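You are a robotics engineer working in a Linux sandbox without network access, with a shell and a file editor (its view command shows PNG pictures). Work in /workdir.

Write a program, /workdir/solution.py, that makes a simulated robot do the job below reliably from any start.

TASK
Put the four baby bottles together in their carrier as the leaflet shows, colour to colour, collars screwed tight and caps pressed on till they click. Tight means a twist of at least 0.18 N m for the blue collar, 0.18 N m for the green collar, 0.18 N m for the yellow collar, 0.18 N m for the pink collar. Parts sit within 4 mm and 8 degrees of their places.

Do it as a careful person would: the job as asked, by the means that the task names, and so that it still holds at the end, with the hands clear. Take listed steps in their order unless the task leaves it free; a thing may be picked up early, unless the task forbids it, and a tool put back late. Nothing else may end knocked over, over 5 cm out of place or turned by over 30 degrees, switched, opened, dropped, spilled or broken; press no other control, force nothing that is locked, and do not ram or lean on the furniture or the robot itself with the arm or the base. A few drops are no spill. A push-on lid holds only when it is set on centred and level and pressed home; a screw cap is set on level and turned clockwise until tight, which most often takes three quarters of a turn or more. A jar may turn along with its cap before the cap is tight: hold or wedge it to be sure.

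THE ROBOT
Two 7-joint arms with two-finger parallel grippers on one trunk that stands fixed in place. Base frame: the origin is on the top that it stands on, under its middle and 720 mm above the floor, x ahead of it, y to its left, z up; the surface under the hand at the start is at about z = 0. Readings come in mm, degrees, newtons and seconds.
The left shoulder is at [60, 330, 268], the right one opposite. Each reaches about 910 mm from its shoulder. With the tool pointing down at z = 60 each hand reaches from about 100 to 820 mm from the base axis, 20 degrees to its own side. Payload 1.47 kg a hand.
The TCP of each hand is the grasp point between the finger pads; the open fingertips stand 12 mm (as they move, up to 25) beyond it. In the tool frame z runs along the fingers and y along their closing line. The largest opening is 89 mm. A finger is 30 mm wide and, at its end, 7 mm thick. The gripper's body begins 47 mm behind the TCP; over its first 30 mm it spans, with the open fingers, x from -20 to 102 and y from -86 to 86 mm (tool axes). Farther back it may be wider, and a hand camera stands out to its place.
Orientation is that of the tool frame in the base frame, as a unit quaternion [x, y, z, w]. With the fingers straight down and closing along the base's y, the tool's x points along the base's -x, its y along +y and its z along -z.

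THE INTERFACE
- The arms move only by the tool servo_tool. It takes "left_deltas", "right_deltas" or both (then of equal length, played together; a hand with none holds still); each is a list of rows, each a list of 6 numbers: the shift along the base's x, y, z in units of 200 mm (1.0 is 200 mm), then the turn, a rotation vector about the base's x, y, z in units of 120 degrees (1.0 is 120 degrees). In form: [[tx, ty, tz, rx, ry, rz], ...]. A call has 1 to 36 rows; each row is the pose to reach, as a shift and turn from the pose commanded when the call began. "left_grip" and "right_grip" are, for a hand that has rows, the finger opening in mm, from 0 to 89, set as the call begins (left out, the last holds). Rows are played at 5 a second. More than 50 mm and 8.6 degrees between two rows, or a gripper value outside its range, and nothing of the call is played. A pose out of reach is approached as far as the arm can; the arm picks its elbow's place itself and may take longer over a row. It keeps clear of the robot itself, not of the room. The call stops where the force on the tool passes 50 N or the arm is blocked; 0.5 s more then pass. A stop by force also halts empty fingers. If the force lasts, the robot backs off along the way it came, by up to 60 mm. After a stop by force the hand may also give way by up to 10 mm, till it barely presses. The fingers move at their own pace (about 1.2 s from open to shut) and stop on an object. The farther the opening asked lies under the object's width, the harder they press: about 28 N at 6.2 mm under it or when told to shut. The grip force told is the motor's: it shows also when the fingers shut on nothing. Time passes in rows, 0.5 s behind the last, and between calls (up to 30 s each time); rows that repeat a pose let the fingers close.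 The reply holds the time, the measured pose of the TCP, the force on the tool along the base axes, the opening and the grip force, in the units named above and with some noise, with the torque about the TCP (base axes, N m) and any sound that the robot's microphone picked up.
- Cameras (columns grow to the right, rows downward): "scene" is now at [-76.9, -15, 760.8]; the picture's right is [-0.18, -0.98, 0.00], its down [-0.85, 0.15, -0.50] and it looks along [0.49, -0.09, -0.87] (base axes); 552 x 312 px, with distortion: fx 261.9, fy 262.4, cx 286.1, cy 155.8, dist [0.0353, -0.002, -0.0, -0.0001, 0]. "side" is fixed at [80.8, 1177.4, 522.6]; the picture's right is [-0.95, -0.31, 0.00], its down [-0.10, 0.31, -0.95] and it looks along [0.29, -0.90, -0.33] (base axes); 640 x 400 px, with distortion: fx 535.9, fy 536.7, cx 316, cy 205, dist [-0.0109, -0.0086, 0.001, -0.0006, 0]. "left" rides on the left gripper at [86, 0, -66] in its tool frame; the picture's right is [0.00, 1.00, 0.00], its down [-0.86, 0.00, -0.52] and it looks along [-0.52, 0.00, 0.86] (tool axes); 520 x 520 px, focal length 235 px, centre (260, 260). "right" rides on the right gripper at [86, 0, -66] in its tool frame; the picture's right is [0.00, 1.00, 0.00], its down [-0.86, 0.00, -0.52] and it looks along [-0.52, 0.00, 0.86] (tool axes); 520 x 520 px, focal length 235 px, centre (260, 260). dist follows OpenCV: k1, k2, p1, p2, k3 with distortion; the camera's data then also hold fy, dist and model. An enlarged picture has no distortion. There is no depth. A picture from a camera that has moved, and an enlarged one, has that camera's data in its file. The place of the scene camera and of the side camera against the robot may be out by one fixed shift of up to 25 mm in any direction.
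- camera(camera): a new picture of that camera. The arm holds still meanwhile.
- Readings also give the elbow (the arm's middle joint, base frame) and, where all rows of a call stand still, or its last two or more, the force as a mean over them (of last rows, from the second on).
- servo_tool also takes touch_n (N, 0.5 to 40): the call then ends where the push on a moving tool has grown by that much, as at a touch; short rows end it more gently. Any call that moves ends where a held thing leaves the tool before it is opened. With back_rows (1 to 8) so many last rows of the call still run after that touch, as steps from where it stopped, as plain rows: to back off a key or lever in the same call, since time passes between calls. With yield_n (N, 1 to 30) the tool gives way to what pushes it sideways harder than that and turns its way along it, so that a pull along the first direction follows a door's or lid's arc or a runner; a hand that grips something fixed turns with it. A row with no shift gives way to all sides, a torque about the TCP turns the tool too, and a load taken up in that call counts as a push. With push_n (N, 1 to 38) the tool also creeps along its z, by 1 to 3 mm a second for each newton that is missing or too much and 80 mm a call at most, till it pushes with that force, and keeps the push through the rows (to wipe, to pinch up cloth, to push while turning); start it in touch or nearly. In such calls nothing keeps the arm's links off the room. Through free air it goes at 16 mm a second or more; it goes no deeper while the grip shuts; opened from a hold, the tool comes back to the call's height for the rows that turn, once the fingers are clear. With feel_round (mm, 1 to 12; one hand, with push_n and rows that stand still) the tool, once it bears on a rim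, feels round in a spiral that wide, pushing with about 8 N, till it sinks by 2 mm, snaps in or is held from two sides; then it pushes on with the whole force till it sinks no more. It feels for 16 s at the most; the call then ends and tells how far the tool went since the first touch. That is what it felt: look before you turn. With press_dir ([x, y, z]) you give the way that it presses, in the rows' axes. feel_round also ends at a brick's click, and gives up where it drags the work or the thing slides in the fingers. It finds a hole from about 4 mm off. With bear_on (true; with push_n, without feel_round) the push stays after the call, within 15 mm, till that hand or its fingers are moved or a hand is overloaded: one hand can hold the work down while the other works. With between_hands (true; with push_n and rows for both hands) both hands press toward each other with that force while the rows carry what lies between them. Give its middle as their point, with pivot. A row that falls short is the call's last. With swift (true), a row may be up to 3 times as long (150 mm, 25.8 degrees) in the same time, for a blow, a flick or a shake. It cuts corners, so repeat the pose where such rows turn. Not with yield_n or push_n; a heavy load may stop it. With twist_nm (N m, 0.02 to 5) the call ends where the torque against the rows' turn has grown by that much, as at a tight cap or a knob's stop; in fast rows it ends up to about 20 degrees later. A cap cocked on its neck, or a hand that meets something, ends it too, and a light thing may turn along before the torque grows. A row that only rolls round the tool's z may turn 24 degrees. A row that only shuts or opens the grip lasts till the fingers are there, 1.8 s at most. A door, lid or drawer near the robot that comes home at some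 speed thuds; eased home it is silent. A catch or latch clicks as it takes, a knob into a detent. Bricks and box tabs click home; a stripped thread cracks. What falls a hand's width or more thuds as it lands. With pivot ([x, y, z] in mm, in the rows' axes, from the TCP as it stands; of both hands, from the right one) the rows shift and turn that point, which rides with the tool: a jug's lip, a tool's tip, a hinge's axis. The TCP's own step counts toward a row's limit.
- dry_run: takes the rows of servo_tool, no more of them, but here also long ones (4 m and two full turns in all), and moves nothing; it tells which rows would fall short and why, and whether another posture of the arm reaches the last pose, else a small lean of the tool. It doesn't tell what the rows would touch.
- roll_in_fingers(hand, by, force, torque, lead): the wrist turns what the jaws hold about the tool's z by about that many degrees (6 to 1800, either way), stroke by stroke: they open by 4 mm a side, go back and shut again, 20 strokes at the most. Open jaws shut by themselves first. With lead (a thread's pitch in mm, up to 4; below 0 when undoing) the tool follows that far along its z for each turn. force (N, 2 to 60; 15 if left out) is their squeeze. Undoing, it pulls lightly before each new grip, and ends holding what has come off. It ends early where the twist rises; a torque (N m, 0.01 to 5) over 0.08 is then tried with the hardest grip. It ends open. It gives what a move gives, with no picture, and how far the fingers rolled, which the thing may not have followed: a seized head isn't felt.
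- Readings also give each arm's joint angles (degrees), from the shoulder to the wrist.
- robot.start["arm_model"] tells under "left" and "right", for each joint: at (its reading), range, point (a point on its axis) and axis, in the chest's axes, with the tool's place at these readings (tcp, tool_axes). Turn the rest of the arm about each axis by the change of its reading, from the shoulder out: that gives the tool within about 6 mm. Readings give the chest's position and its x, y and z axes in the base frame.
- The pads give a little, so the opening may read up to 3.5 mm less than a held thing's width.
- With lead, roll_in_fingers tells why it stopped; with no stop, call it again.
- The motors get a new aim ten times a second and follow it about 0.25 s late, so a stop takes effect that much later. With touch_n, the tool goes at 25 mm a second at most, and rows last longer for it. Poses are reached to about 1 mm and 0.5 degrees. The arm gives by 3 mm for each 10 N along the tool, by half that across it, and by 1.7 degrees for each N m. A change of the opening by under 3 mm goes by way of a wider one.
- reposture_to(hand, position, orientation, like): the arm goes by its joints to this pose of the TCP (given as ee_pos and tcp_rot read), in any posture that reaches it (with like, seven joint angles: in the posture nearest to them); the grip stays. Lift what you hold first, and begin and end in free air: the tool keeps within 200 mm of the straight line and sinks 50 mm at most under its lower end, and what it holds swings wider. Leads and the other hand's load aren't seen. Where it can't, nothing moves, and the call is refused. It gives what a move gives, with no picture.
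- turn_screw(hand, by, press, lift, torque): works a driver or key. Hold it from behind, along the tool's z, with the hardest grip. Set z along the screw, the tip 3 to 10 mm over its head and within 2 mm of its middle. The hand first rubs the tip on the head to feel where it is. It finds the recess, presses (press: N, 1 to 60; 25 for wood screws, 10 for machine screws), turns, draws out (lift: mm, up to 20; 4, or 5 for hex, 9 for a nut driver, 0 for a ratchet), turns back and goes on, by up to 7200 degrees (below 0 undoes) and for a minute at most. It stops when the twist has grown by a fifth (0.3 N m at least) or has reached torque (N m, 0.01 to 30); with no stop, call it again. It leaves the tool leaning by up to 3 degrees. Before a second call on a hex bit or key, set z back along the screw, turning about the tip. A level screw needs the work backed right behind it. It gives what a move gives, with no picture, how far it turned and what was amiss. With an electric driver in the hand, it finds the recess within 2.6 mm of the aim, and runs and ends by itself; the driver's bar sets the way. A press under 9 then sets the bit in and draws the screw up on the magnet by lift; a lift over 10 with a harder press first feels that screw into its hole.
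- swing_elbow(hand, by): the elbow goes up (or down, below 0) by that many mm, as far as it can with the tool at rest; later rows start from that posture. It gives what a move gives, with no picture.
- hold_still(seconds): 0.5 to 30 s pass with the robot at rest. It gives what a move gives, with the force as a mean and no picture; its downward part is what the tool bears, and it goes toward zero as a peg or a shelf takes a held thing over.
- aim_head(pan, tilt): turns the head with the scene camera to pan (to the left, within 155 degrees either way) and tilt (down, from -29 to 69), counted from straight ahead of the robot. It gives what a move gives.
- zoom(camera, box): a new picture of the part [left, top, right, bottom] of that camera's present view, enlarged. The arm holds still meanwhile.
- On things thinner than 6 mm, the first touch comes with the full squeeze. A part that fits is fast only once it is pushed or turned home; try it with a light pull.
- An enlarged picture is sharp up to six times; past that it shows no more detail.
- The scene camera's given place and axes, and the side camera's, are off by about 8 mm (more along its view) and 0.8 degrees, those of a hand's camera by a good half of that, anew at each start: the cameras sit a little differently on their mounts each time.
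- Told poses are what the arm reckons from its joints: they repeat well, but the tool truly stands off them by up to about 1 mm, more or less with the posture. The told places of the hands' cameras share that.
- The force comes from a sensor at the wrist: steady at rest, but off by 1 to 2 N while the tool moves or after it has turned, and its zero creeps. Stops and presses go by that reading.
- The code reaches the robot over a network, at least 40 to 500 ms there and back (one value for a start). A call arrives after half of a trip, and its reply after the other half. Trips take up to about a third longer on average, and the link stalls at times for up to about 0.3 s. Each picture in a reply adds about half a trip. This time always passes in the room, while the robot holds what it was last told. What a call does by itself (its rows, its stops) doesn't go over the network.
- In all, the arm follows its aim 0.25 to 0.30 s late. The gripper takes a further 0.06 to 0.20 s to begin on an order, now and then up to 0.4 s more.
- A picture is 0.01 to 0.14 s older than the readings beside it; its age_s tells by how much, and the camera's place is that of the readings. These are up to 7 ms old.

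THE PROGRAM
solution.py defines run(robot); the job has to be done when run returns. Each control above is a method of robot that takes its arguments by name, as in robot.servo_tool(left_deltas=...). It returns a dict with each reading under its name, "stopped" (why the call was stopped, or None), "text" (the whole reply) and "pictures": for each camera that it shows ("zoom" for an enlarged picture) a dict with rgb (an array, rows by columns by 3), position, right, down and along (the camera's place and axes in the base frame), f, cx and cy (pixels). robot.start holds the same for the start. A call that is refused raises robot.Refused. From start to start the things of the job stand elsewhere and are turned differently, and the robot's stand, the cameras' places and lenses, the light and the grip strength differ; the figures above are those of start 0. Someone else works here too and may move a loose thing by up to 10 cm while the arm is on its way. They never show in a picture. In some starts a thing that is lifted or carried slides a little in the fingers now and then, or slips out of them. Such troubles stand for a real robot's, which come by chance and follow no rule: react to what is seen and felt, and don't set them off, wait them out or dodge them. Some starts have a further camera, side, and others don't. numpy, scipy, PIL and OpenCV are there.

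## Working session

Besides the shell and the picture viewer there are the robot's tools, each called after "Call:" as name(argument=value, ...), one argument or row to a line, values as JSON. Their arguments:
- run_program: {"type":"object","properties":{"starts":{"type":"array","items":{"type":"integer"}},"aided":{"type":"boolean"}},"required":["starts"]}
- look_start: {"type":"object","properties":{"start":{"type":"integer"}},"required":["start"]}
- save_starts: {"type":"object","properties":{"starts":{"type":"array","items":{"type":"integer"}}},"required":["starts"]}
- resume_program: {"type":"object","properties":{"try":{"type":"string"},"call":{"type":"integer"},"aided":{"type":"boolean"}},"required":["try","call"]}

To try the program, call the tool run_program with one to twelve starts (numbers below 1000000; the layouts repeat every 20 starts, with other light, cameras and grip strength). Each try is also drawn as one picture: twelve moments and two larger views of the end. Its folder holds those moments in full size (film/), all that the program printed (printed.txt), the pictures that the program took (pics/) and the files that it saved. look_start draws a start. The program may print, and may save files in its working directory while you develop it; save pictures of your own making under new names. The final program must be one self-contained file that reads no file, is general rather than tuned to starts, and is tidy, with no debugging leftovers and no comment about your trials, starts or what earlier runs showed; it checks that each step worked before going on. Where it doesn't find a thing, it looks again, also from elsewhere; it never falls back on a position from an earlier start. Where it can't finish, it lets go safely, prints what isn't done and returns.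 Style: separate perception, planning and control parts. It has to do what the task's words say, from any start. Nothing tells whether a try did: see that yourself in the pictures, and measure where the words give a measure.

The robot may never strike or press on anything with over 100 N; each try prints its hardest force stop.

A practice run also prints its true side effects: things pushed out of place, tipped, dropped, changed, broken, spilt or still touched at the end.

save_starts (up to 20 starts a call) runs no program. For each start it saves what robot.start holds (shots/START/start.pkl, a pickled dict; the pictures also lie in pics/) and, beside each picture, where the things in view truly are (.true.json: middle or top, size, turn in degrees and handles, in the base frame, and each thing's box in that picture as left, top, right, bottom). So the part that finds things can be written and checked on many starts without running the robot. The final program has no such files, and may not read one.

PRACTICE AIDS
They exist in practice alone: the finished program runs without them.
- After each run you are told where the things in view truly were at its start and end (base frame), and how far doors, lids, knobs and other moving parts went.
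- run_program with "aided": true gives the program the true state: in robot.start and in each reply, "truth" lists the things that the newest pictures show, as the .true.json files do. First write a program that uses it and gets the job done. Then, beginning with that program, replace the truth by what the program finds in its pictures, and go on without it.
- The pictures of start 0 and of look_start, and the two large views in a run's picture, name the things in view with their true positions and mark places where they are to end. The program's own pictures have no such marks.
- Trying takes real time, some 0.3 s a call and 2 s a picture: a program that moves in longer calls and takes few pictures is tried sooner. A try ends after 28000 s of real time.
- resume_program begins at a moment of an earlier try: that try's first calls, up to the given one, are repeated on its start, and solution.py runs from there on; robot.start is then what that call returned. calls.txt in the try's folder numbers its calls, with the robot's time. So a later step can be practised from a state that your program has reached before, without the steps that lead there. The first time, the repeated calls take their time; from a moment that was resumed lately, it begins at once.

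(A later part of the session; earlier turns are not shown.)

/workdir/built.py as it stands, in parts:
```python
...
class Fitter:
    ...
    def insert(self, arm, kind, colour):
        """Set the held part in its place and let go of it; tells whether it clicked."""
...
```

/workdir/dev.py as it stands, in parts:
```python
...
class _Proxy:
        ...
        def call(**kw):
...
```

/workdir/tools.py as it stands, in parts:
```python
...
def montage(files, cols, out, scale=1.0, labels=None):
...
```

Call:
run_program(
  starts=[2,4,6,8,10,11,14,16,17],
  aided=true,
)

```text
start 2: the program ran to its end; ended at 1308 s after 643 calls; force stops 0; side effects: red towel was pushed out of place; picture: runs/016_start2/film.png
truly, at the start (base frame, mm): bottle carrier middle [325.0, -22.0, 15.0], turned -90.0 degrees; blue baby bottle middle [379.0, 285.0, 63.0], turned -105.0 degrees; rubber teat middle [533.0, 426.0, 22.0], turned -51.0 degrees; green baby bottle middle [485.0, 358.0, 55.0], turned 95.0 degrees; rubber teat middle [191.0, 139.0, 22.0], turned -27.0 degrees; yellow baby bottle middle [388.0, 461.0, 55.0], turned -75.0 degrees; rubber teat middle [219.0, 381.0, 30.0], turned 90.0 degrees; pink baby bottle middle [302.0, 381.0, 63.0], turned -90.0 degrees; rubber teat middle [60.0, 183.0, 22.0], turned -100.0 degrees; blue collar middle [237.0, -257.0, 18.0], turned 90.0 degrees; blue bottle cap middle [223.0, -147.0, 23.0], turned -81.0 degrees; green collar middle [453.0, -433.0, 14.0], turned 14.0 degrees; green bottle cap middle [511.0, -268.0, 23.0], turned 158.0 degrees; yellow collar middle [323.0, -348.0, 18.0], turned -97.0 degrees; yellow bottle cap middle [441.0, -38.0, 23.0], turned -104.0 degrees; pink collar middle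 [429.0, -515.0, 10.0], turned 49.0 degrees
truly, at the end (base frame, mm): bottle carrier middle [325.0, -21.0, 15.0], turned -90.0 degrees; blue baby bottle middle [327.0, 98.0, 63.0], turned -179.0 degrees; rubber teat middle [328.0, 98.0, 133.0], turned -142.0 degrees; green baby bottle middle [328.0, 20.0, 63.0], turned 21.0 degrees; rubber teat middle [399.0, -15.0, 12.0], turned -6.0 degrees; yellow baby bottle middle [327.0, -61.0, 63.0], turned -173.0 degrees; rubber teat middle [328.0, 19.0, 133.0], turned 0.0 degrees; pink baby bottle middle [328.0, -142.0, 63.0], turned -158.0 degrees; rubber teat middle [328.0, -61.0, 133.0], turned -123.0 degrees; blue collar middle [327.0, 98.0, 115.0], turned -82.0 degrees; blue bottle cap middle [223.0, -147.0, 23.0], turned -81.0 degrees; green collar middle [328.0, 20.0, 115.0], turned -133.0 degrees; green bottle cap middle [534.0, -247.0, 23.0], turned 121.0 degrees; yellow collar middle [327.0, -61.0, 115.0], turned 100.0 degrees; yellow bottle cap middle [457.0, -13.0, 23.0], turned -99.0 degrees; pink collar middle [423.0, -112.0, 15.0], turned -74.0 degrees
Setback: the collar does not go into its place on the pink bottle.
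Setback: the collar does not go into its place on the pink bottle.
Setback: the pink collar is not in the fingers, which stand at 2 mm.
ABORTED by the development limits
calls 643 pics 142 clock 1308 real 3249 cpu 351 MB 371 cpus 2

start 4: the program ran to its end; ended at 1010 s after 534 calls; force stops 0; side effects: red towel was pushed out of place; picture: runs/016_start4/film.png
truly, at the start (base frame, mm): bottle carrier middle [257.0, 41.0, 15.0], turned -92.0 degrees; blue baby bottle middle [483.0, 328.0, 26.0], turned -96.0 degrees; rubber teat middle [134.0, 189.0, 22.0], turned -175.0 degrees; green baby bottle middle [401.0, 120.0, 55.0], turned 175.0 degrees; rubber teat middle [361.0, 190.0, 22.0], turned 119.0 degrees; yellow baby bottle middle [383.0, 450.0, 63.0], turned -63.0 degrees; rubber teat middle [187.0, 433.0, 30.0], turned 90.0 degrees; pink baby bottle middle [270.0, 433.0, 63.0], turned -90.0 degrees; rubber teat middle [377.0, 288.0, 30.0], turned 97.0 degrees; blue collar middle [387.0, -284.0, 18.0], turned 4.0 degrees; blue bottle cap middle [385.0, 1.0, 23.0], turned -99.0 degrees; green collar middle [269.0, -302.0, 18.0], turned 0.0 degrees; green bottle cap middle [254.0, -374.0, 31.0], turned -88.0 degrees; yellow collar middle [187.0, -373.0, 18.0], turned 90.0 degrees; yellow bottle cap middle [441.0, -429.0, 24.0], turned 72.0 degrees; pink collar middle [178.0, -471.0, 10.0], turned 157.0 degrees
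truly, at the end (base frame, mm): bottle carrier middle [257.0, 41.0, 15.0], turned -92.0 degrees; blue baby bottle middle [265.0, 161.0, 63.0], turned -146.0 degrees; rubber teat middle [260.0, 1.0, 133.0], turned 175.0 degrees; green baby bottle middle [262.0, 81.0, 63.0], turned 140.0 degrees; rubber teat middle [254.0, -79.0, 133.0], turned 57.0 degrees; yellow baby bottle middle [260.0, 2.0, 63.0], turned -168.0 degrees; rubber teat middle [265.0, 161.0, 133.0], turned -10.0 degrees; pink baby bottle middle [255.0, -79.0, 63.0], turned 152.0 degrees; rubber teat middle [261.0, 80.0, 133.0], turned 19.0 degrees; blue collar middle [265.0, 161.0, 115.0], turned -131.0 degrees; blue bottle cap middle [265.0, 161.0, 141.0], turned -90.0 degrees; green collar middle [262.0, 81.0, 115.0], turned 44.0 degrees; green bottle cap middle [262.0, 81.0, 141.0], turned -17.0 degrees; yellow collar middle [260.0, 2.0, 115.0], turned -36.0 degrees; yellow bottle cap middle [260.0, 2.0, 141.0], turned 101.0 degrees; pink collar middle [255.0, -79.0, 115.0], turned 33.0 degrees
Setback: the yellow cap is not in the fingers, which stand at 60 mm.
Setback: the carrier is nowhere to be seen.
All four bottles are put together.
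calls 534 pics 106 clock 1010 real 2269 cpu 156 MB 371 cpus 2

start 6: the program ran to its end; ended at 904 s after 490 calls; force stops 0; side effects: none; picture: runs/016_start6/film.png
truly, at the start (base frame, mm): bottle carrier middle [373.0, -118.0, 15.0], turned -92.0 degrees; blue baby bottle middle [482.0, -78.0, 55.0], turned -166.0 degrees; rubber teat middle [447.0, 183.0, 30.0], turned -123.0 degrees; green baby bottle middle [453.0, 117.0, 63.0], turned -90.0 degrees; rubber teat middle [485.0, -11.0, 22.0], turned 81.0 degrees; yellow baby bottle middle [477.0, 373.0, 55.0], turned 54.0 degrees; rubber teat middle [153.0, 87.0, 22.0], turned 68.0 degrees; pink baby bottle middle [614.0, 214.0, 55.0], turned -70.0 degrees; rubber teat middle [278.0, 15.0, 22.0], turned 134.0 degrees; blue collar middle [478.0, -235.0, 10.0], turned -96.0 degrees; blue bottle cap middle [541.0, -408.0, 23.0], turned 179.0 degrees; green collar middle [373.0, -338.0, 18.0], turned 111.0 degrees; green bottle cap middle [255.0, -255.0, 23.0], turned 5.0 degrees; yellow collar middle [287.0, -523.0, 18.0], turned 90.0 degrees; yellow bottle cap middle [453.0, -390.0, 31.0], turned 69.0 degrees; pink collar middle [244.0, -642.0, 10.0], turned -69.0 degrees
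truly, at the end (base frame, mm): bottle carrier middle [374.0, -118.0, 15.0], turned -92.0 degrees; blue baby bottle middle [380.0, 2.0, 63.0], turned -170.0 degrees; rubber teat middle [379.0, -78.0, 133.0], turned -168.0 degrees; green baby bottle middle [378.0, -77.0, 63.0], turned -129.0 degrees; rubber teat middle [374.0, -237.0, 133.0], turned 32.0 degrees; yellow baby bottle middle [375.0, -158.0, 63.0], turned -32.0 degrees; rubber teat middle [379.0, 2.0, 133.0], turned 82.0 degrees; pink baby bottle middle [374.0, -238.0, 63.0], turned -129.0 degrees; rubber teat middle [375.0, -157.0, 133.0], turned 107.0 degrees; blue collar middle [380.0, 2.0, 115.0], turned 154.0 degrees; blue bottle cap middle [380.0, 2.0, 141.0], turned -128.0 degrees; green collar middle [378.0, -77.0, 115.0], turned -27.0 degrees; green bottle cap middle [438.0, -164.0, 27.0], turned 108.0 degrees; yellow collar middle [375.0, -158.0, 115.0], turned -46.0 degrees; yellow bottle cap middle [375.0, -158.0, 141.0], turned 97.0 degrees; pink collar middle [374.0, -238.0, 115.0], turned 156.0 degrees
Setback: there is no way to take the green cap.
Setback: there is no way to take the green cap.
Setback: there is no way to take the green cap.
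Setback: there is no way to take the green cap.
Setback: there is no way to take the green cap.
Setback: there is no way to take the green cap.
Not done: cap of the green bottle
calls 490 pics 91 clock 904 real 1867 cpu 158 MB 379 cpus 2

start 8: the program ran to its end; ended at 887 s after 483 calls; force stops 2, the hardest at 50 N; side effects: none; picture: runs/016_start8/film.png
truly, at the start (base frame, mm): bottle carrier middle [239.0, -27.0, 15.0], turned -94.0 degrees; blue baby bottle middle [368.0, 304.0, 63.0], turned -7.0 degrees; rubber teat middle [343.0, 389.0, 30.0], turned 137.0 degrees; green baby bottle middle [362.0, 206.0, 63.0], turned -135.0 degrees; rubber teat middle [345.0, 103.0, 22.0], turned -61.0 degrees; yellow baby bottle middle [417.0, 486.0, 55.0], turned 51.0 degrees; rubber teat middle [186.0, 394.0, 30.0], turned 88.0 degrees; pink baby bottle middle [-14.0, 175.0, 55.0], turned 58.0 degrees; rubber teat middle [181.0, 228.0, 30.0], turned 88.0 degrees; blue collar middle [119.0, -146.0, 10.0], turned -147.0 degrees; blue bottle cap middle [273.0, -516.0, 23.0], turned 126.0 degrees; green collar middle [377.0, -174.0, 10.0], turned -178.0 degrees; green bottle cap middle [383.0, -92.0, 23.0], turned 46.0 degrees; yellow collar middle [154.0, -528.0, 10.0], turned 112.0 degrees; yellow bottle cap middle [344.0, -285.0, 31.0], turned 30.0 degrees; pink collar middle [290.0, -359.0, 18.0], turned -91.0 degrees
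truly, at the end (base frame, mm): bottle carrier middle [239.0, -26.0, 15.0], turned -94.0 degrees; blue baby bottle middle [249.0, 93.0, 63.0], turned -68.0 degrees; rubber teat middle [250.0, 93.0, 133.0], turned 63.0 degrees; green baby bottle middle [245.0, 14.0, 63.0], turned -127.0 degrees; rubber teat middle [234.0, -146.0, 133.0], turned -148.0 degrees; yellow baby bottle middle [240.0, -66.0, 63.0], turned -78.0 degrees; rubber teat middle [245.0, 14.0, 133.0], turned 44.0 degrees; pink baby bottle middle [234.0, -146.0, 63.0], turned 84.0 degrees; rubber teat middle [240.0, -67.0, 133.0], turned 14.0 degrees; blue collar middle [249.0, 93.0, 115.0], turned -27.0 degrees; blue bottle cap middle [249.0, 93.0, 141.0], turned -137.0 degrees; green collar middle [245.0, 14.0, 115.0], turned 66.0 degrees; green bottle cap middle [245.0, 14.0, 141.0], turned 59.0 degrees; yellow collar middle [240.0, -66.0, 115.0], turned -3.0 degrees; yellow bottle cap middle [240.0, -66.0, 141.0], turned 82.0 degrees; pink collar middle [234.0, -146.0, 115.0], turned 103.0 degrees
All four bottles are put together.
calls 483 pics 89 clock 887 real 1833 cpu 128 MB 371 cpus 2

start 10: the program ran to its end; ended at 1304 s after 630 calls; force stops 0; side effects: none; picture: runs/016_start10/film.png
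truly, at the start (base frame, mm): bottle carrier middle [365.0, -70.0, 15.0], turned -89.0 degrees; blue baby bottle middle [485.0, 66.0, 55.0], turned 39.0 degrees; rubber teat middle [180.0, 203.0, 22.0], turned 164.0 degrees; green baby bottle middle [471.0, -180.0, 55.0], turned -154.0 degrees; rubber teat middle [641.0, 259.0, 22.0], turned -38.0 degrees; yellow baby bottle middle [480.0, 346.0, 63.0], turned -89.0 degrees; rubber teat middle [527.0, 182.0, 18.0], turned -92.0 degrees; pink baby bottle middle [370.0, 333.0, 63.0], turned -90.0 degrees; rubber teat middle [216.0, 67.0, 22.0], turned 125.0 degrees; blue collar middle [287.0, -307.0, 18.0], turned 90.0 degrees; blue bottle cap middle [358.0, -391.0, 31.0], turned 153.0 degrees; green collar middle [418.0, -288.0, 18.0], turned -49.0 degrees; green bottle cap middle [464.0, -29.0, 23.0], turned 61.0 degrees; yellow collar middle [256.0, -205.0, 10.0], turned -52.0 degrees; yellow bottle cap middle [439.0, -490.0, 31.0], turned 68.0 degrees; pink collar middle [443.0, -584.0, 11.0], turned 85.0 degrees
truly, at the end (base frame, mm): bottle carrier middle [365.0, -70.0, 15.0], turned -89.0 degrees; blue baby bottle middle [366.0, 49.0, 63.0], turned 23.0 degrees; rubber teat middle [370.0, -112.0, 133.0], turned 154.0 degrees; green baby bottle middle [366.0, -30.0, 63.0], turned -123.0 degrees; rubber teat middle [367.0, -31.0, 133.0], turned -176.0 degrees; yellow baby bottle middle [369.0, -111.0, 63.0], turned -147.0 degrees; rubber teat middle [522.0, 444.0, 12.0], turned -103.0 degrees; pink baby bottle middle [370.0, -191.0, 63.0], turned -153.0 degrees; rubber teat middle [370.0, -192.0, 133.0], turned 117.0 degrees; blue collar middle [287.0, -307.0, 18.0], turned 90.0 degrees; blue bottle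 cap middle [358.0, -391.0, 31.0], turned 153.0 degrees; green collar middle [418.0, -288.0, 18.0], turned -49.0 degrees; green bottle cap middle [464.0, -29.0, 23.0], turned 61.0 degrees; yellow collar middle [256.0, -205.0, 10.0], turned -52.0 degrees; yellow bottle cap middle [439.0, -490.0, 31.0], turned 68.0 degrees; pink collar middle [443.0, -584.0, 11.0], turned 85.0 degrees
Setback: the teat is not in the fingers, which stand at 2 mm.
Setback: the teat is not in the fingers, which stand at 24 mm.
Setback: the teat for the blue bottle is not to be got hold of.
Setback: the teat for the blue bottle is not to be got hold of.
Setback: the teat is not in the fingers, which stand at 0 mm.
ABORTED by the development limits
calls 630 pics 149 clock 1304 real 2196 cpu 356 MB 379 cpus 2

start 11: the program ran to its end; ended at 826 s after 455 calls; force stops 0; side effects: none; picture: runs/016_start11/film.png
truly, at the start (base frame, mm): bottle carrier middle [370.0, -20.0, 15.0], turned -90.0 degrees; blue baby bottle middle [571.0, 314.0, 25.0], turned 98.0 degrees; rubber teat middle [369.0, 292.0, 30.0], turned 91.0 degrees; green baby bottle middle [485.0, 8.0, 55.0], turned -59.0 degrees; rubber teat middle [466.0, 214.0, 30.0], turned -30.0 degrees; yellow baby bottle middle [450.0, 377.0, 63.0], turned -89.0 degrees; rubber teat middle [201.0, 140.0, 22.0], turned -54.0 degrees; pink baby bottle middle [541.0, 403.0, 55.0], turned -132.0 degrees; rubber teat middle [288.0, 207.0, 30.0], turned 91.0 degrees; blue collar middle [601.0, -470.0, 10.0], turned -32.0 degrees; blue bottle cap middle [597.0, -252.0, 23.0], turned -25.0 degrees; green collar middle [442.0, -236.0, 18.0], turned 109.0 degrees; green bottle cap middle [402.0, -509.0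, 23.0], turned 27.0 degrees; yellow collar middle [238.0, -554.0, 10.0], turned 100.0 degrees; yellow bottle cap middle [275.0, -204.0, 27.0], turned 25.0 degrees; pink collar middle [565.0, -368.0, 10.0], turned 161.0 degrees
truly, at the end (base frame, mm): bottle carrier middle [371.0, -20.0, 15.0], turned -90.0 degrees; blue baby bottle middle [373.0, 101.0, 63.0], turned -25.0 degrees; rubber teat middle [373.0, 101.0, 133.0], turned 39.0 degrees; green baby bottle middle [373.0, 21.0, 63.0], turned -101.0 degrees; rubber teat middle [374.0, 20.0, 133.0], turned -91.0 degrees; yellow baby bottle middle [374.0, -60.0, 63.0], turned -165.0 degrees; rubber teat middle [374.0, -140.0, 133.0], turned -86.0 degrees; pink baby bottle middle [374.0, -139.0, 63.0], turned 139.0 degrees; rubber teat middle [374.0, -61.0, 133.0], turned 38.0 degrees; blue collar middle [373.0, 101.0, 115.0], turned -27.0 degrees; blue bottle cap middle [373.0, 101.0, 141.0], turned 119.0 degrees; green collar middle [373.0, 21.0, 115.0], turned -59.0 degrees; green bottle cap middle [373.0, 21.0, 141.0], turned 91.0 degrees; yellow collar middle [374.0, -60.0, 115.0], turned -7.0 degrees; yellow bottle cap middle [374.0, -60.0, 141.0], turned -2.0 degrees; pink collar middle [374.0, -139.0, 115.0], turned -19.0 degrees
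Setback: the blue bottle is not in the fingers, which stand at 0 mm.
All four bottles are put together.
calls 455 pics 93 clock 826 real 1684 cpu 124 MB 383 cpus 2

start 14: the program ran to its end; ended at 1085 s after 583 calls; force stops 0; side effects: none; picture: runs/016_start14/film.png
truly, at the start (base frame, mm): bottle carrier middle [374.0, -185.0, 15.0], turned -91.0 degrees; blue baby bottle middle [593.0, 163.0, 55.0], turned 97.0 degrees; rubber teat middle [505.0, 72.0, 22.0], turned 70.0 degrees; green baby bottle middle [541.0, 317.0, 55.0], turned 18.0 degrees; rubber teat middle [439.0, 68.0, 30.0], turned 99.0 degrees; yellow baby bottle middle [485.0, -59.0, 55.0], turned -53.0 degrees; rubber teat middle [177.0, 62.0, 22.0], turned -104.0 degrees; pink baby bottle middle [370.0, 233.0, 63.0], turned -90.0 degrees; rubber teat middle [442.0, 235.0, 30.0], turned 65.0 degrees; blue collar middle [274.0, -338.0, 10.0], turned 169.0 degrees; blue bottle cap middle [481.0, -243.0, 23.0], turned -16.0 degrees; green collar middle [416.0, -544.0, 18.0], turned 158.0 degrees; green bottle cap middle [486.0, -166.0, 23.0], turned -77.0 degrees; yellow collar middle [337.0, -696.0, 10.0], turned -165.0 degrees; yellow bottle cap middle [564.0, -563.0, 23.0], turned 87.0 degrees; pink collar middle [193.0, -291.0, 10.0], turned -117.0 degrees
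truly, at the end (base frame, mm): bottle carrier middle [373.0, -185.0, 15.0], turned -90.0 degrees; blue baby bottle middle [527.0, 178.0, 55.0], turned 114.0 degrees; rubber teat middle [374.0, -225.0, 133.0], turned 85.0 degrees; green baby bottle middle [376.0, -146.0, 63.0], turned -39.0 degrees; rubber teat middle [376.0, -305.0, 133.0], turned 31.0 degrees; yellow baby bottle middle [374.0, -224.0, 63.0], turned -70.0 degrees; rubber teat middle [177.0, 62.0, 22.0], turned -104.0 degrees; pink baby bottle middle [375.0, -305.0, 63.0], turned 163.0 degrees; rubber teat middle [442.0, 235.0, 30.0], turned 65.0 degrees; blue collar middle [274.0, -338.0, 10.0], turned 169.0 degrees; blue bottle cap middle [481.0, -243.0, 23.0], turned -16.0 degrees; green collar middle [416.0, -544.0, 18.0], turned 158.0 degrees; green bottle cap middle [486.0, -166.0, 23.0], turned -77.0 degrees; yellow collar middle [337.0, -696.0, 10.0], turned -165.0 degrees; yellow bottle cap middle [564.0, -563.0, 23.0], turned 87.0 degrees; pink collar middle [193.0, -291.0, 10.0], turned -117.0 degrees
Setback: the bottle does not go into its place on the pink bottle.
Setback: the green bottle is not in the fingers, which stand at 29 mm.
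Setback: the bottle does not go into its place on the blue bottle.
Setback: the bottle does not go into its place on the blue bottle.
Setback: the bottle does not go into its place on the blue bottle.
Setback: the bottle does not go into its place on the blue bottle.
Setback: the bottle does not go into its place on the blue bottle.
Setback: the bottle does not go into its place on the blue bottle.
Setback: the teat does not sit in its place.
ABORTED by the development limits
calls 583 pics 119 clock 1084 real 1964 cpu 206 MB 362 cpus 2

start 16: the program ran to its end; ended at 1506 s after 631 calls; force stops 0; side effects: none; picture: runs/016_start16/film.png
truly, at the start (base frame, mm): bottle carrier middle [358.0, -24.0, 15.0], turned -84.0 degrees; blue baby bottle middle [436.0, 315.0, 63.0], turned -169.0 degrees; rubber teat middle [637.0, 301.0, 22.0], turned -152.0 degrees; green baby bottle middle [483.0, 97.0, 55.0], turned -29.0 degrees; rubber teat middle [179.0, 365.0, 22.0], turned 40.0 degrees; yellow baby bottle middle [455.0, 197.0, 63.0], turned -5.0 degrees; rubber teat middle [271.0, 385.0, 30.0], turned 92.0 degrees; pink baby bottle middle [515.0, 486.0, 55.0], turned 85.0 degrees; rubber teat middle [234.0, 140.0, 22.0], turned 8.0 degrees; blue collar middle [287.0, -257.0, 18.0], turned 90.0 degrees; blue bottle cap middle [486.0, -67.0, 23.0], turned -107.0 degrees; green collar middle [347.0, -380.0, 18.0], turned 179.0 degrees; green bottle cap middle [404.0, -263.0, 31.0], turned 66.0 degrees; yellow collar middle [582.0, -293.0, 10.0], turned -97.0 degrees; yellow bottle cap middle [283.0, -522.0, 23.0], turned -69.0 degrees; pink collar middle [169.0, -163.0, 10.0], turned 9.0 degrees
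truly, at the end (base frame, mm): bottle carrier middle [358.0, -24.0, 15.0], turned -84.0 degrees; blue baby bottle middle [349.0, 96.0, 63.0], turned 114.0 degrees; rubber teat middle [367.0, -63.0, 133.0], turned 67.0 degrees; green baby bottle middle [357.0, 17.0, 63.0], turned -83.0 degrees; rubber teat middle [349.0, 95.0, 133.0], turned -46.0 degrees; yellow baby bottle middle [366.0, -63.0, 63.0], turned -52.0 degrees; rubber teat middle [356.0, 17.0, 133.0], turned -4.0 degrees; pink baby bottle middle [372.0, -144.0, 63.0], turned -28.0 degrees; rubber teat middle [372.0, -143.0, 133.0], turned -34.0 degrees; blue collar middle [349.0, 96.0, 115.0], turned -78.0 degrees; blue bottle cap middle [349.0, 96.0, 141.0], turned -93.0 degrees; green collar middle [357.0, 17.0, 115.0], turned 115.0 degrees; green bottle cap middle [357.0, 17.0, 141.0], turned 92.0 degrees; yellow collar middle [366.0, -63.0, 115.0], turned 77.0 degrees; yellow bottle cap middle [114.0, -115.0, 23.0], turned 154.0 degrees; pink collar middle [372.0, -144.0, 115.0], turned 116.0 degrees
Setback: the cap for the yellow bottle is not to be got hold of.
ABORTED by the development limits
calls 631 pics 132 clock 1506 real 2778 cpu 391 MB 369 cpus 2

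start 17: the program ran to its end; ended at 947 s after 479 calls; force stops 0; side effects: none; picture: runs/016_start17/film.png
truly, at the start (base frame, mm): bottle carrier middle [320.0, 30.0, 15.0], turned -90.0 degrees; blue baby bottle middle [558.0, 400.0, 55.0], turned 173.0 degrees; rubber teat middle [462.0, 336.0, 22.0], turned 90.0 degrees; green baby bottle middle [393.0, 319.0, 63.0], turned -112.0 degrees; rubber teat middle [456.0, 87.0, 22.0], turned 96.0 degrees; yellow baby bottle middle [514.0, 498.0, 55.0], turned 150.0 degrees; rubber teat middle [427.0, 149.0, 22.0], turned 128.0 degrees; pink baby bottle middle [468.0, 151.0, 26.0], turned 25.0 degrees; rubber teat middle [164.0, 382.0, 22.0], turned -9.0 degrees; blue collar middle [200.0, -71.0, 10.0], turned -83.0 degrees; blue bottle cap middle [362.0, -188.0, 31.0], turned 52.0 degrees; green collar middle [375.0, -474.0, 10.0], turned 142.0 degrees; green bottle cap middle [460.0, -303.0, 27.0], turned 104.0 degrees; yellow collar middle [237.0, -373.0, 18.0], turned 90.0 degrees; yellow bottle cap middle [428.0, -10.0, 23.0], turned 111.0 degrees; pink collar middle [320.0, -290.0, 18.0], turned 90.0 degrees
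truly, at the end (base frame, mm): bottle carrier middle [320.0, 31.0, 15.0], turned -90.0 degrees; blue baby bottle middle [324.0, 151.0, 63.0], turned 108.0 degrees; rubber teat middle [325.0, 70.0, 133.0], turned -3.0 degrees; green baby bottle middle [324.0, 71.0, 63.0], turned 170.0 degrees; rubber teat middle [324.0, -89.0, 133.0], turned -26.0 degrees; yellow baby bottle middle [324.0, -9.0, 63.0], turned 48.0 degrees; rubber teat middle [325.0, -9.0, 133.0], turned 86.0 degrees; pink baby bottle middle [324.0, -89.0, 63.0], turned 78.0 degrees; rubber teat middle [324.0, 151.0, 133.0], turned -91.0 degrees; blue collar middle [324.0, 151.0, 115.0], turned 76.0 degrees; blue bottle cap middle [324.0, 151.0, 141.0], turned 48.0 degrees; green collar middle [324.0, 71.0, 115.0], turned 7.0 degrees; green bottle cap middle [324.0, 71.0, 141.0], turned 164.0 degrees; yellow collar middle [324.0, -9.0, 115.0], turned -54.0 degrees; yellow bottle cap middle [324.0, -9.0, 141.0], turned 120.0 degrees; pink collar middle [324.0, -89.0, 115.0], turned -118.0 degrees
All four bottles are put together.
calls 479 pics 91 clock 947 real 1828 cpu 136 MB 371 cpus 2
```

```bash
cd /workdir; cat > sm <<'EOF'
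#!/bin/bash
# sm RUN [from] [to]: plans and mishaps of a try
awk -v lo=${2:-0} -v hi=${3:-99999} '{n=substr($1,2)+0} n>=lo && n<=hi' /workdir/runs/$1/log.txt | grep "next_transfer\|MISHAP\|survey\|REFUSED\|TOPPLE\|thud\|search ->\|refind\|Error\|passed its limit" | sed 's/ q \[[^]]*\]//; s/next_transfer -> //; s/  */ /g' | cut -c1-${4:-170} | head -70
EOF
chmod +x sm; ./sm 016_start2
```

```text
#51 [58] search -> [] teat [218.5 382.6 23.7] t2.8 ERR [-0.5 1.6 -6.3] tilt 0
#51 [58] survey -> carrier [328.6 -22.5 -0. ] 90.0 leaflet [505.4 27.5 0. ] missing [] [('left', array([2.2, 1.2, 1.4]), array([-0.4, -0.3, 0.5])), ('right', array([-2.3,
#51 [58] left pink bottle [302.4 381.5 62.3] t0.2 ERR [ 0.4 0.5 -0.7] tilt 0 lean 0 cost 0.0 open 48 goal [ 328.6 -142.5 63.2] t0
#67 [100] left yellow bottle [389.5 461.5 56.2] t0.6 ERR [1.5 0.5 1.2] tilt 0 lean 0 cost 0.0 open 48 goal [328.9 -62.1 63.1] t0
#83 [135] left green bottle [486. 358.1 56.9] t0.7 ERR [1. 0.1 1.9] tilt 0 lean 0 cost 0.0 open 48 goal [329.3 18.2 62.9] t0
#99 [167] left blue bottle [380.4 285.6 63.5] t0.4 ERR [1.4 0.6 0.5] tilt 0 lean 0 cost 0.0 open 48 goal [328.9 98.2 62.7] t0
#115 [193] left teat [191.1 137.8 22.3] t2.1 ERR [ 0.1 -1.2 0.3] tilt 0 lean -10 cost 0.3 open 40 goal [ 328.1 -142. 133.1] t0
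#131 [218] left teat [ 60.3 183.1 21.9] t0.5 ERR [ 0.3 0.1 -0.1] tilt 0 lean -28 cost 0.8 open 40 goal [329.1 -62.5 132.9] t0
#147 [247] left teat [218.5 382.6 23.7] t2.8 ERR [-0.5 1.6 -6.3] tilt 0 lean -20 cost 0.6 open 40 goal [328.8 18.1 132.8] t0
#163 [277] left teat [534.9 426.3 22.5] t3.2 ERR [1.9 0.3 0.5] tilt 0 lean 0 cost 0.0 open 40 goal [328.5 98. 132.6] t0
#179 [304] right blue collar [ 237. -257. 17.5] t1.6 ERR [-0. 0. -0.5] tilt 0 lean -20 cost 0.2 open 63 goal [328.9 98.8 121.3] t0
#231 [402] right green collar [ 452.7 -433.2 13.7] t9.6 ERR [-0.3 -0.2 -0.3] tilt 12 lean 0 cost 0.1 open 63 goal [327.9 18.2 121.4] t0
#275 [486] right yellow collar [ 322.6 -348.7 14.9] t0.5 ERR [-0.4 -0.7 -3.1] tilt 0 lean 0 cost 0.6 open 63 goal [327.7 -61.1 121.5] t0
#325 [578] right pink collar [ 428.5 -514.9 10.6] t2.5 ERR [-0.5 0.1 0.6] tilt 0 lean 0 cost 0.1 open 63 goal [ 328.2 -141.6 121.7] t0
#329 [586] right pink collar [ 432.9 -519.4 17.6] t0.0 ERR [ 3.9 -4.4 7.6] tilt 0 lean 0 cost 0.1 open 63 goal [ 328.2 -141.6 121.7] t0
#373 [672] MISHAP the collar does not go into its place on the pink bottle
#375 [677] r 14 {} [429.8 61.3 86.1] [165. 2. 11.] F [0.1, -0.2, -0.2] Mz 0.0 w 49.0 heard: thud
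#382 [686] search -> [] pink collar [432.7 60.6 9.6] t0.2 ERR [ 0.7 0.6 -59.4] tilt 1
#382 [686] left pink collar [432.7 60.6 9.6] t0.2 ERR [ 0.7 0.6 -59.4] tilt 1 lean 0 cost 0.4 open 63 goal [ 328.5 -141.6 121.7] t0
#388 [698] left pink collar [434.4 56.2 15.3] t10.7 ERR [1.4 0.2 1.3] tilt 10 lean 0 cost 0.4 open 63 goal [ 328.5 -141.6 121.7] t0
#432 [767] MISHAP the collar does not go into its place on the pink bottle
#441 [779] search -> [] pink collar [ 432.6 -108.1 9.7] t0.4 ERR [ 3.6 -0.1 -61.3] tilt 4
#441 [779] right pink collar [ 432.6 -108.1 9.7] t0.4 ERR [ 3.6 -0.1 -61.3] tilt 4 lean 0 cost 0.3 open 63 goal [ 328.9 -142.1 121.7] t0
#447 [792] left pink collar [431.8 -93. 26.4] t79.1 ERR [-9.2 0. 0.4] tilt 56 lean 62 cost 1.9 open 63 goal [576. 324. 20.1] t0
#453 [828] right pink collar [438.5 -96.2 23.8] t122.3 ERR [-2.5 -3.2 -2.2] tilt 56 lean 110 cost 0.4 open 63 goal [432. 84. 24.6] t90
#462 [854] left pink collar [441.4 -93.3 26.3] t55.7 ERR [ 0.4 -0.3 0.3] tilt 56 lean -28 cost 5.2 open 63 goal [ 328.9 -142.1 121.7] t0
#471 [888] MISHAP the pink collar is not in the fingers, which stand at 2 mm
#532 [1032] search -> [('collar', 'pink')] pink cap [ 541.6 -345.3 23.3] t0.6 
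#575 [1128] search -> [] pink collar [ 371.5 -127.2 27.1] t88.9 ERR [-51.5 -15.2 12.1] tilt 14
#575 [1128] left pink collar [ 371.5 -127.2 27.1] t88.9 ERR [-51.5 -15.2 12.1] tilt 14 lean 62 cost 3.6 open 63 goal [576. 324. 13.] t0
#641 [1298] search -> [] pink collar [ 392.8 -194. 11.4] t4.4 ERR [-30.2 -82. -3.6] tilt 14
#641 [1298] right pink collar [ 392.8 -194. 11.4] t4.4 ERR [-30.2 -82. -3.6] tilt 14 lean -10 cost 0.2 open 63 goal [ 328.9 -142.1 121.7] t0
```

View /workdir/runs/016_start2/film.png

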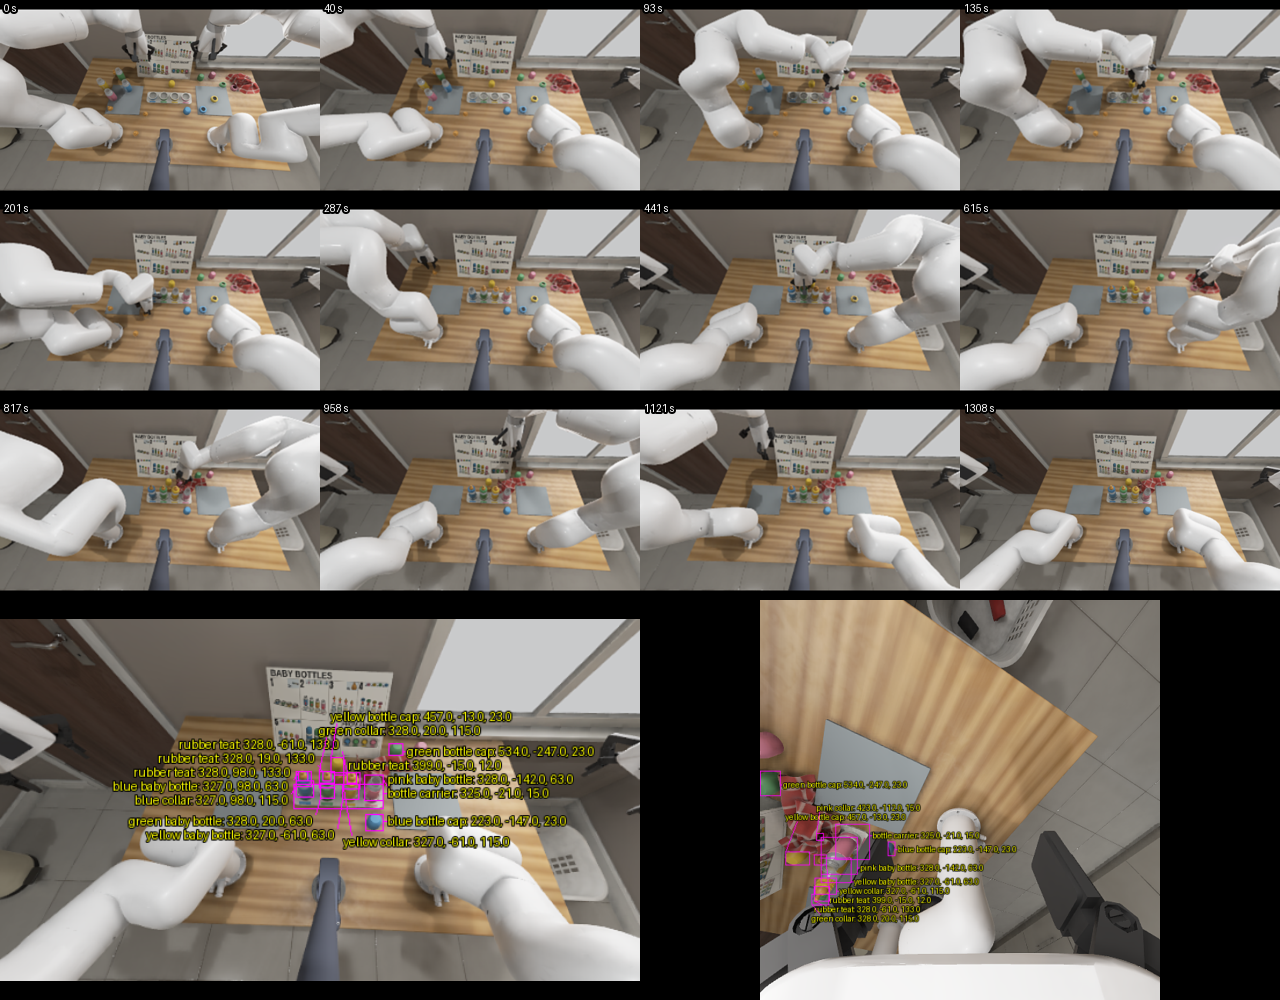

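```bash
cd /workdir; ./lg 016_start2 325 348 170; cat > pv <<'EOF'
#!/usr/bin/env python
# pv RUN call...: the pictures taken at (or first after) those calls -> view/a.png
import sys,re,glob,os
sys.path.insert(0,'/workdir'); import tools, numpy as np
from PIL import Image
ims=[];lab=[];run=None
for a in sys.argv[1:]:
    if '_start' in a:
        run=f'/workdir/runs/{a}'
        P=[(int(m[1]),int(m[2])) for l in open(run+'/log.txt') if (m:=re.match(r'#(\d+) \[\d+\]   (?:zoom|camera) (\d+)',l))]
        have=sorted((int(os.path.basename(f).split('_')[0]),f) for f in glob.glob(run+'/pics/*.png')); have=[h for h in have if h[0]>0]; continue
    n,k=next(p for p in P if p[0]>=int(a)); ims.append(np.array(Image.open(have[k-1][1]).convert('RGB'))); lab.append(f'{run[-2:]} #{n}')
tools.montage(ims,min(4,len(ims)) if len(ims)!=6 else 3,'/workdir/view/a.png',0.7 if len(ims)>3 and len(ims)!=6 else 0.9,lab)
EOF
chmod +x pv; ./pv 016_start2 328 329 332 333 340 346
```

```text
#325 [578] r 2 {} [329.3 -62.3 207.8] [-35. 1. 0.] F [0.2, -0.3, 0.1] Mz 0.0 w 58.5
#325 [578] fit (collar, pink)
#325 [578] next_transfer -> right pink collar [ 428.5 -514.9 10.6] t2.5 ERR [-0.5 0.1 0.6] tilt 0 lean 0 cost 0.1 open 63 goal [ 328.2 -141.6 121.7] t0
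#327 [586] r 30 {right_grip: 63.0} [ 428.2 -511.4 91.3] [123. 1. 2.] F [0.4, -1.1, -0.1] Mz 0.02 w 63.2
#329 [586] close snug 0.29 score 0.61/113 pink collar [ 429.3 -515. 9.7] t1.6 ERR [ 0.3 0. -0.3] tilt 0 moved [ 0.9 -0. -0.9]
#329 [586] close snug 0.29 score 0.62/113 pink collar [ 429.4 -515. 9.8] t1.8 ERR [ 0.4 -0. -0.2] tilt 0 moved [ 0.1 -0.1 0.2]
#329 [586] close snug 0.27 score 0.51/133 pink collar [ 429. -517.7 9.2] t123.7 ERR [-0. -2.7 -0.8] tilt 0 moved [-0.4 0.2 -0.7]
#329 [586] close snug 0.29 score 0.57/121 pink collar [ 429.4 -516.4 7.2] t144.7 ERR [ 0.4 -1.4 -2.8] tilt 0 moved [-0. 1.2 -3.2]
#329 [586] close snug 0.29 score 0.62/113 pink collar [ 429.4 -515. 9.7] t1.8 ERR [ 0.4 0. -0.3] tilt 0 moved [-1.6 1.8 -2.9]
#329 [586] _find -> 2 views, gone [] 0.59 pink collar [ 432.9 -519.4 17.6] t1.4 ERR [ 3.9 -4.4 7.6] tilt 0
#329 [586] close snug 0.29 score 0.62/114 pink collar [ 429.5 -515.2 10.1] t1.9 ERR [ 0.5 -0.2 0.1] tilt 0 moved [-3.4 4.3 -7.5]
#329 [586] close snug 0.29 score 0.62/114 pink collar [ 429.5 -515.1 10. ] t1.4 ERR [ 0.5 -0.1 -0. ] tilt 0 moved [-0.1 0.1 -0.1]
#329 [586] close snug 0.28 score 0.43/129 pink collar [ 432.3 -524.4 17. ] t118.1 ERR [ 3.3 -9.4 7. ] tilt 0 moved [ 3.1 -3.4 7.5]
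#329 [586] close snug 0.27 score 0.51/133 pink collar [ 429.1 -517.8 9.8] t123.5 ERR [ 0.1 -2.8 -0.2] tilt 0 moved [-0.2 0. 0.1]
#329 [586] close snug 0.29 score 0.62/114 pink collar [ 429.4 -515. 9.8] t1.3 ERR [ 0.4 -0. -0.2] tilt 0 moved [-1.7 1.8 -2.9]
#329 [586] next_transfer -> right pink collar [ 432.9 -519.4 17.6] t0.0 ERR [ 3.9 -4.4 7.6] tilt 0 lean 0 cost 0.1 open 63 goal [ 328.2 -141.6 121.7] t0
#331 [604] r 2 {right_grip: 63.0} [ 432.8 -518.9 98.7] [120. 0. -0.] F [0.4, -1.1, -0.2] Mz 0.02 w 63.2
#333 [604] close snug 0.30 score 0.58/114 pink collar [ 429.6 -515.8 11.2] t0.3 ERR [ 0.6 -0.8 1.2] tilt 0 moved [-3.3 3.6 -6.3]
#333 [604] close snug 0.30 score 0.58/114 pink collar [ 429.5 -515.8 11.2] t0.7 ERR [ 0.5 -0.8 1.2] tilt 0 moved [-0. 0. -0.1]
#333 [604] close snug 0.27 score 0.55/123 pink collar [ 434.8 -524.5 23.6] t8.5 ERR [ 5.8 -9.5 13.6] tilt 0 moved [ 0.9 -2.1 2.7]
#333 [604] close snug 0.32 score 0.50/134 pink collar [ 427.6 -513.7 6.4] t113.8 ERR [-1.4 1.3 -3.6] tilt 0 moved [-1.8 2.3 -2.9]
#333 [604] close snug 0.30 score 0.47/132 pink collar [ 433.7 -519.1 13.9] t124.8 ERR [ 4.7 -4.1 3.9] tilt 0 moved [ 0.8 -1.1 1.3]
#334 [615] r 2 {} [ 429.5 -516.1 81.6] [120. -0. 1.] F [0.5, -0.9, -0.1] Mz 0.02 w 63.2
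#335 [618] r 8 {touch_n: 5} [ 429.6 -516.3 26.7] [120. 0. -0.] F [0.1, -0.1, 0.2] Mz 0.0 w 63.2
#336 [620] r 1 {right_grip: 0.0} [ 429.7 -516.3 27.1] [120. 0. -0.] F [0.1, -0.1, 0.2] Mz 0.0 w 49.0
#337 [621] r 3 {} [ 429.6 -516.1 51.4] [120. 0. -0.] F [0.2, 0.0, -0.1] Mz -0.01 w 49.0
#339 [626] r 20 {} [ 327.8 -141.3 195.5] [-150. -0. -0.] F [0.1, -0.5, -0.1] Mz 0.0 w 49.0
#340 [626] close snug 0.43 score 0.58/88 pink collar [ 326.5 -141.8 177.8] t0.5 ERR [ 0.5 0.2 -1.2] tilt 0 moved [-1.2 -0.4 -2. ]
#340 [626] examine_held -> True origin [-1.3 -0.1 27.2] lean -0.1 roll -0.5
#340 [626] examine_seat -> 0.53 carrier [329.1 -21.4 -0. ] 89.8 pink bottle [ 329.5 -142. 63.2] t0.0 ERR [0.5 0. 0.2] tilt 0
#341 [628] r 2 {} [ 331.5 -142.2 192.9] [-150. -0. -0.] F [0.1, -0.4, -0.2] Mz 0.0 w 49.0
#342 [631] r 13 {touch_n: 5} [ 331.2 -141.5 147.3] [-150. -0. -0.] F [0.4, 0.2, 0.5] Mz -0.01 w 49.0 stopped in row 12: touch
#343 [633] r 4 {} [ 330.1 -141.6 196.9] [-150. -0. -0.] F [0.0, -0.1, -0.1] Mz -0.01 w 49.0
#345 [634] r 2 {} [ 331.1 -141.6 197.8] [-150. -0. -0.] F [0.0, -0.1, -0.1] Mz 0.0 w 49.0
#346 [634] close snug 0.43 score 0.69/90 pink collar [ 330. -141.8 180.4] t7.5 ERR [-0. 0.2 -0.6] tilt 7 moved [0.1 0.2 0.3]
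#346 [634] examine_held -> True origin [-2.3 -0.5 26.8] lean 7.3 roll 1.3
#346 [634] examine_seat -> 0.48 carrier [329.1 -21.3 -0. ] 89.7 pink bottle [ 329.5 -142.5 63.2] t0.0 ERR [ 1.5 -0.5 0.2] tilt 0
#347 [636] r 2 {} [ 328.4 -143.5 192.4] [-150. 1. 7.] F [0.0, 0.1, -0.1] Mz 0.0 w 49.0
#348 [639] r 13 {touch_n: 5} [ 328.9 -142.6 147.1] [-150. 1. 7.] F [0.2, 0.1, 0.5] Mz -0.01 w 49.0 stopped in row 12: touch
```

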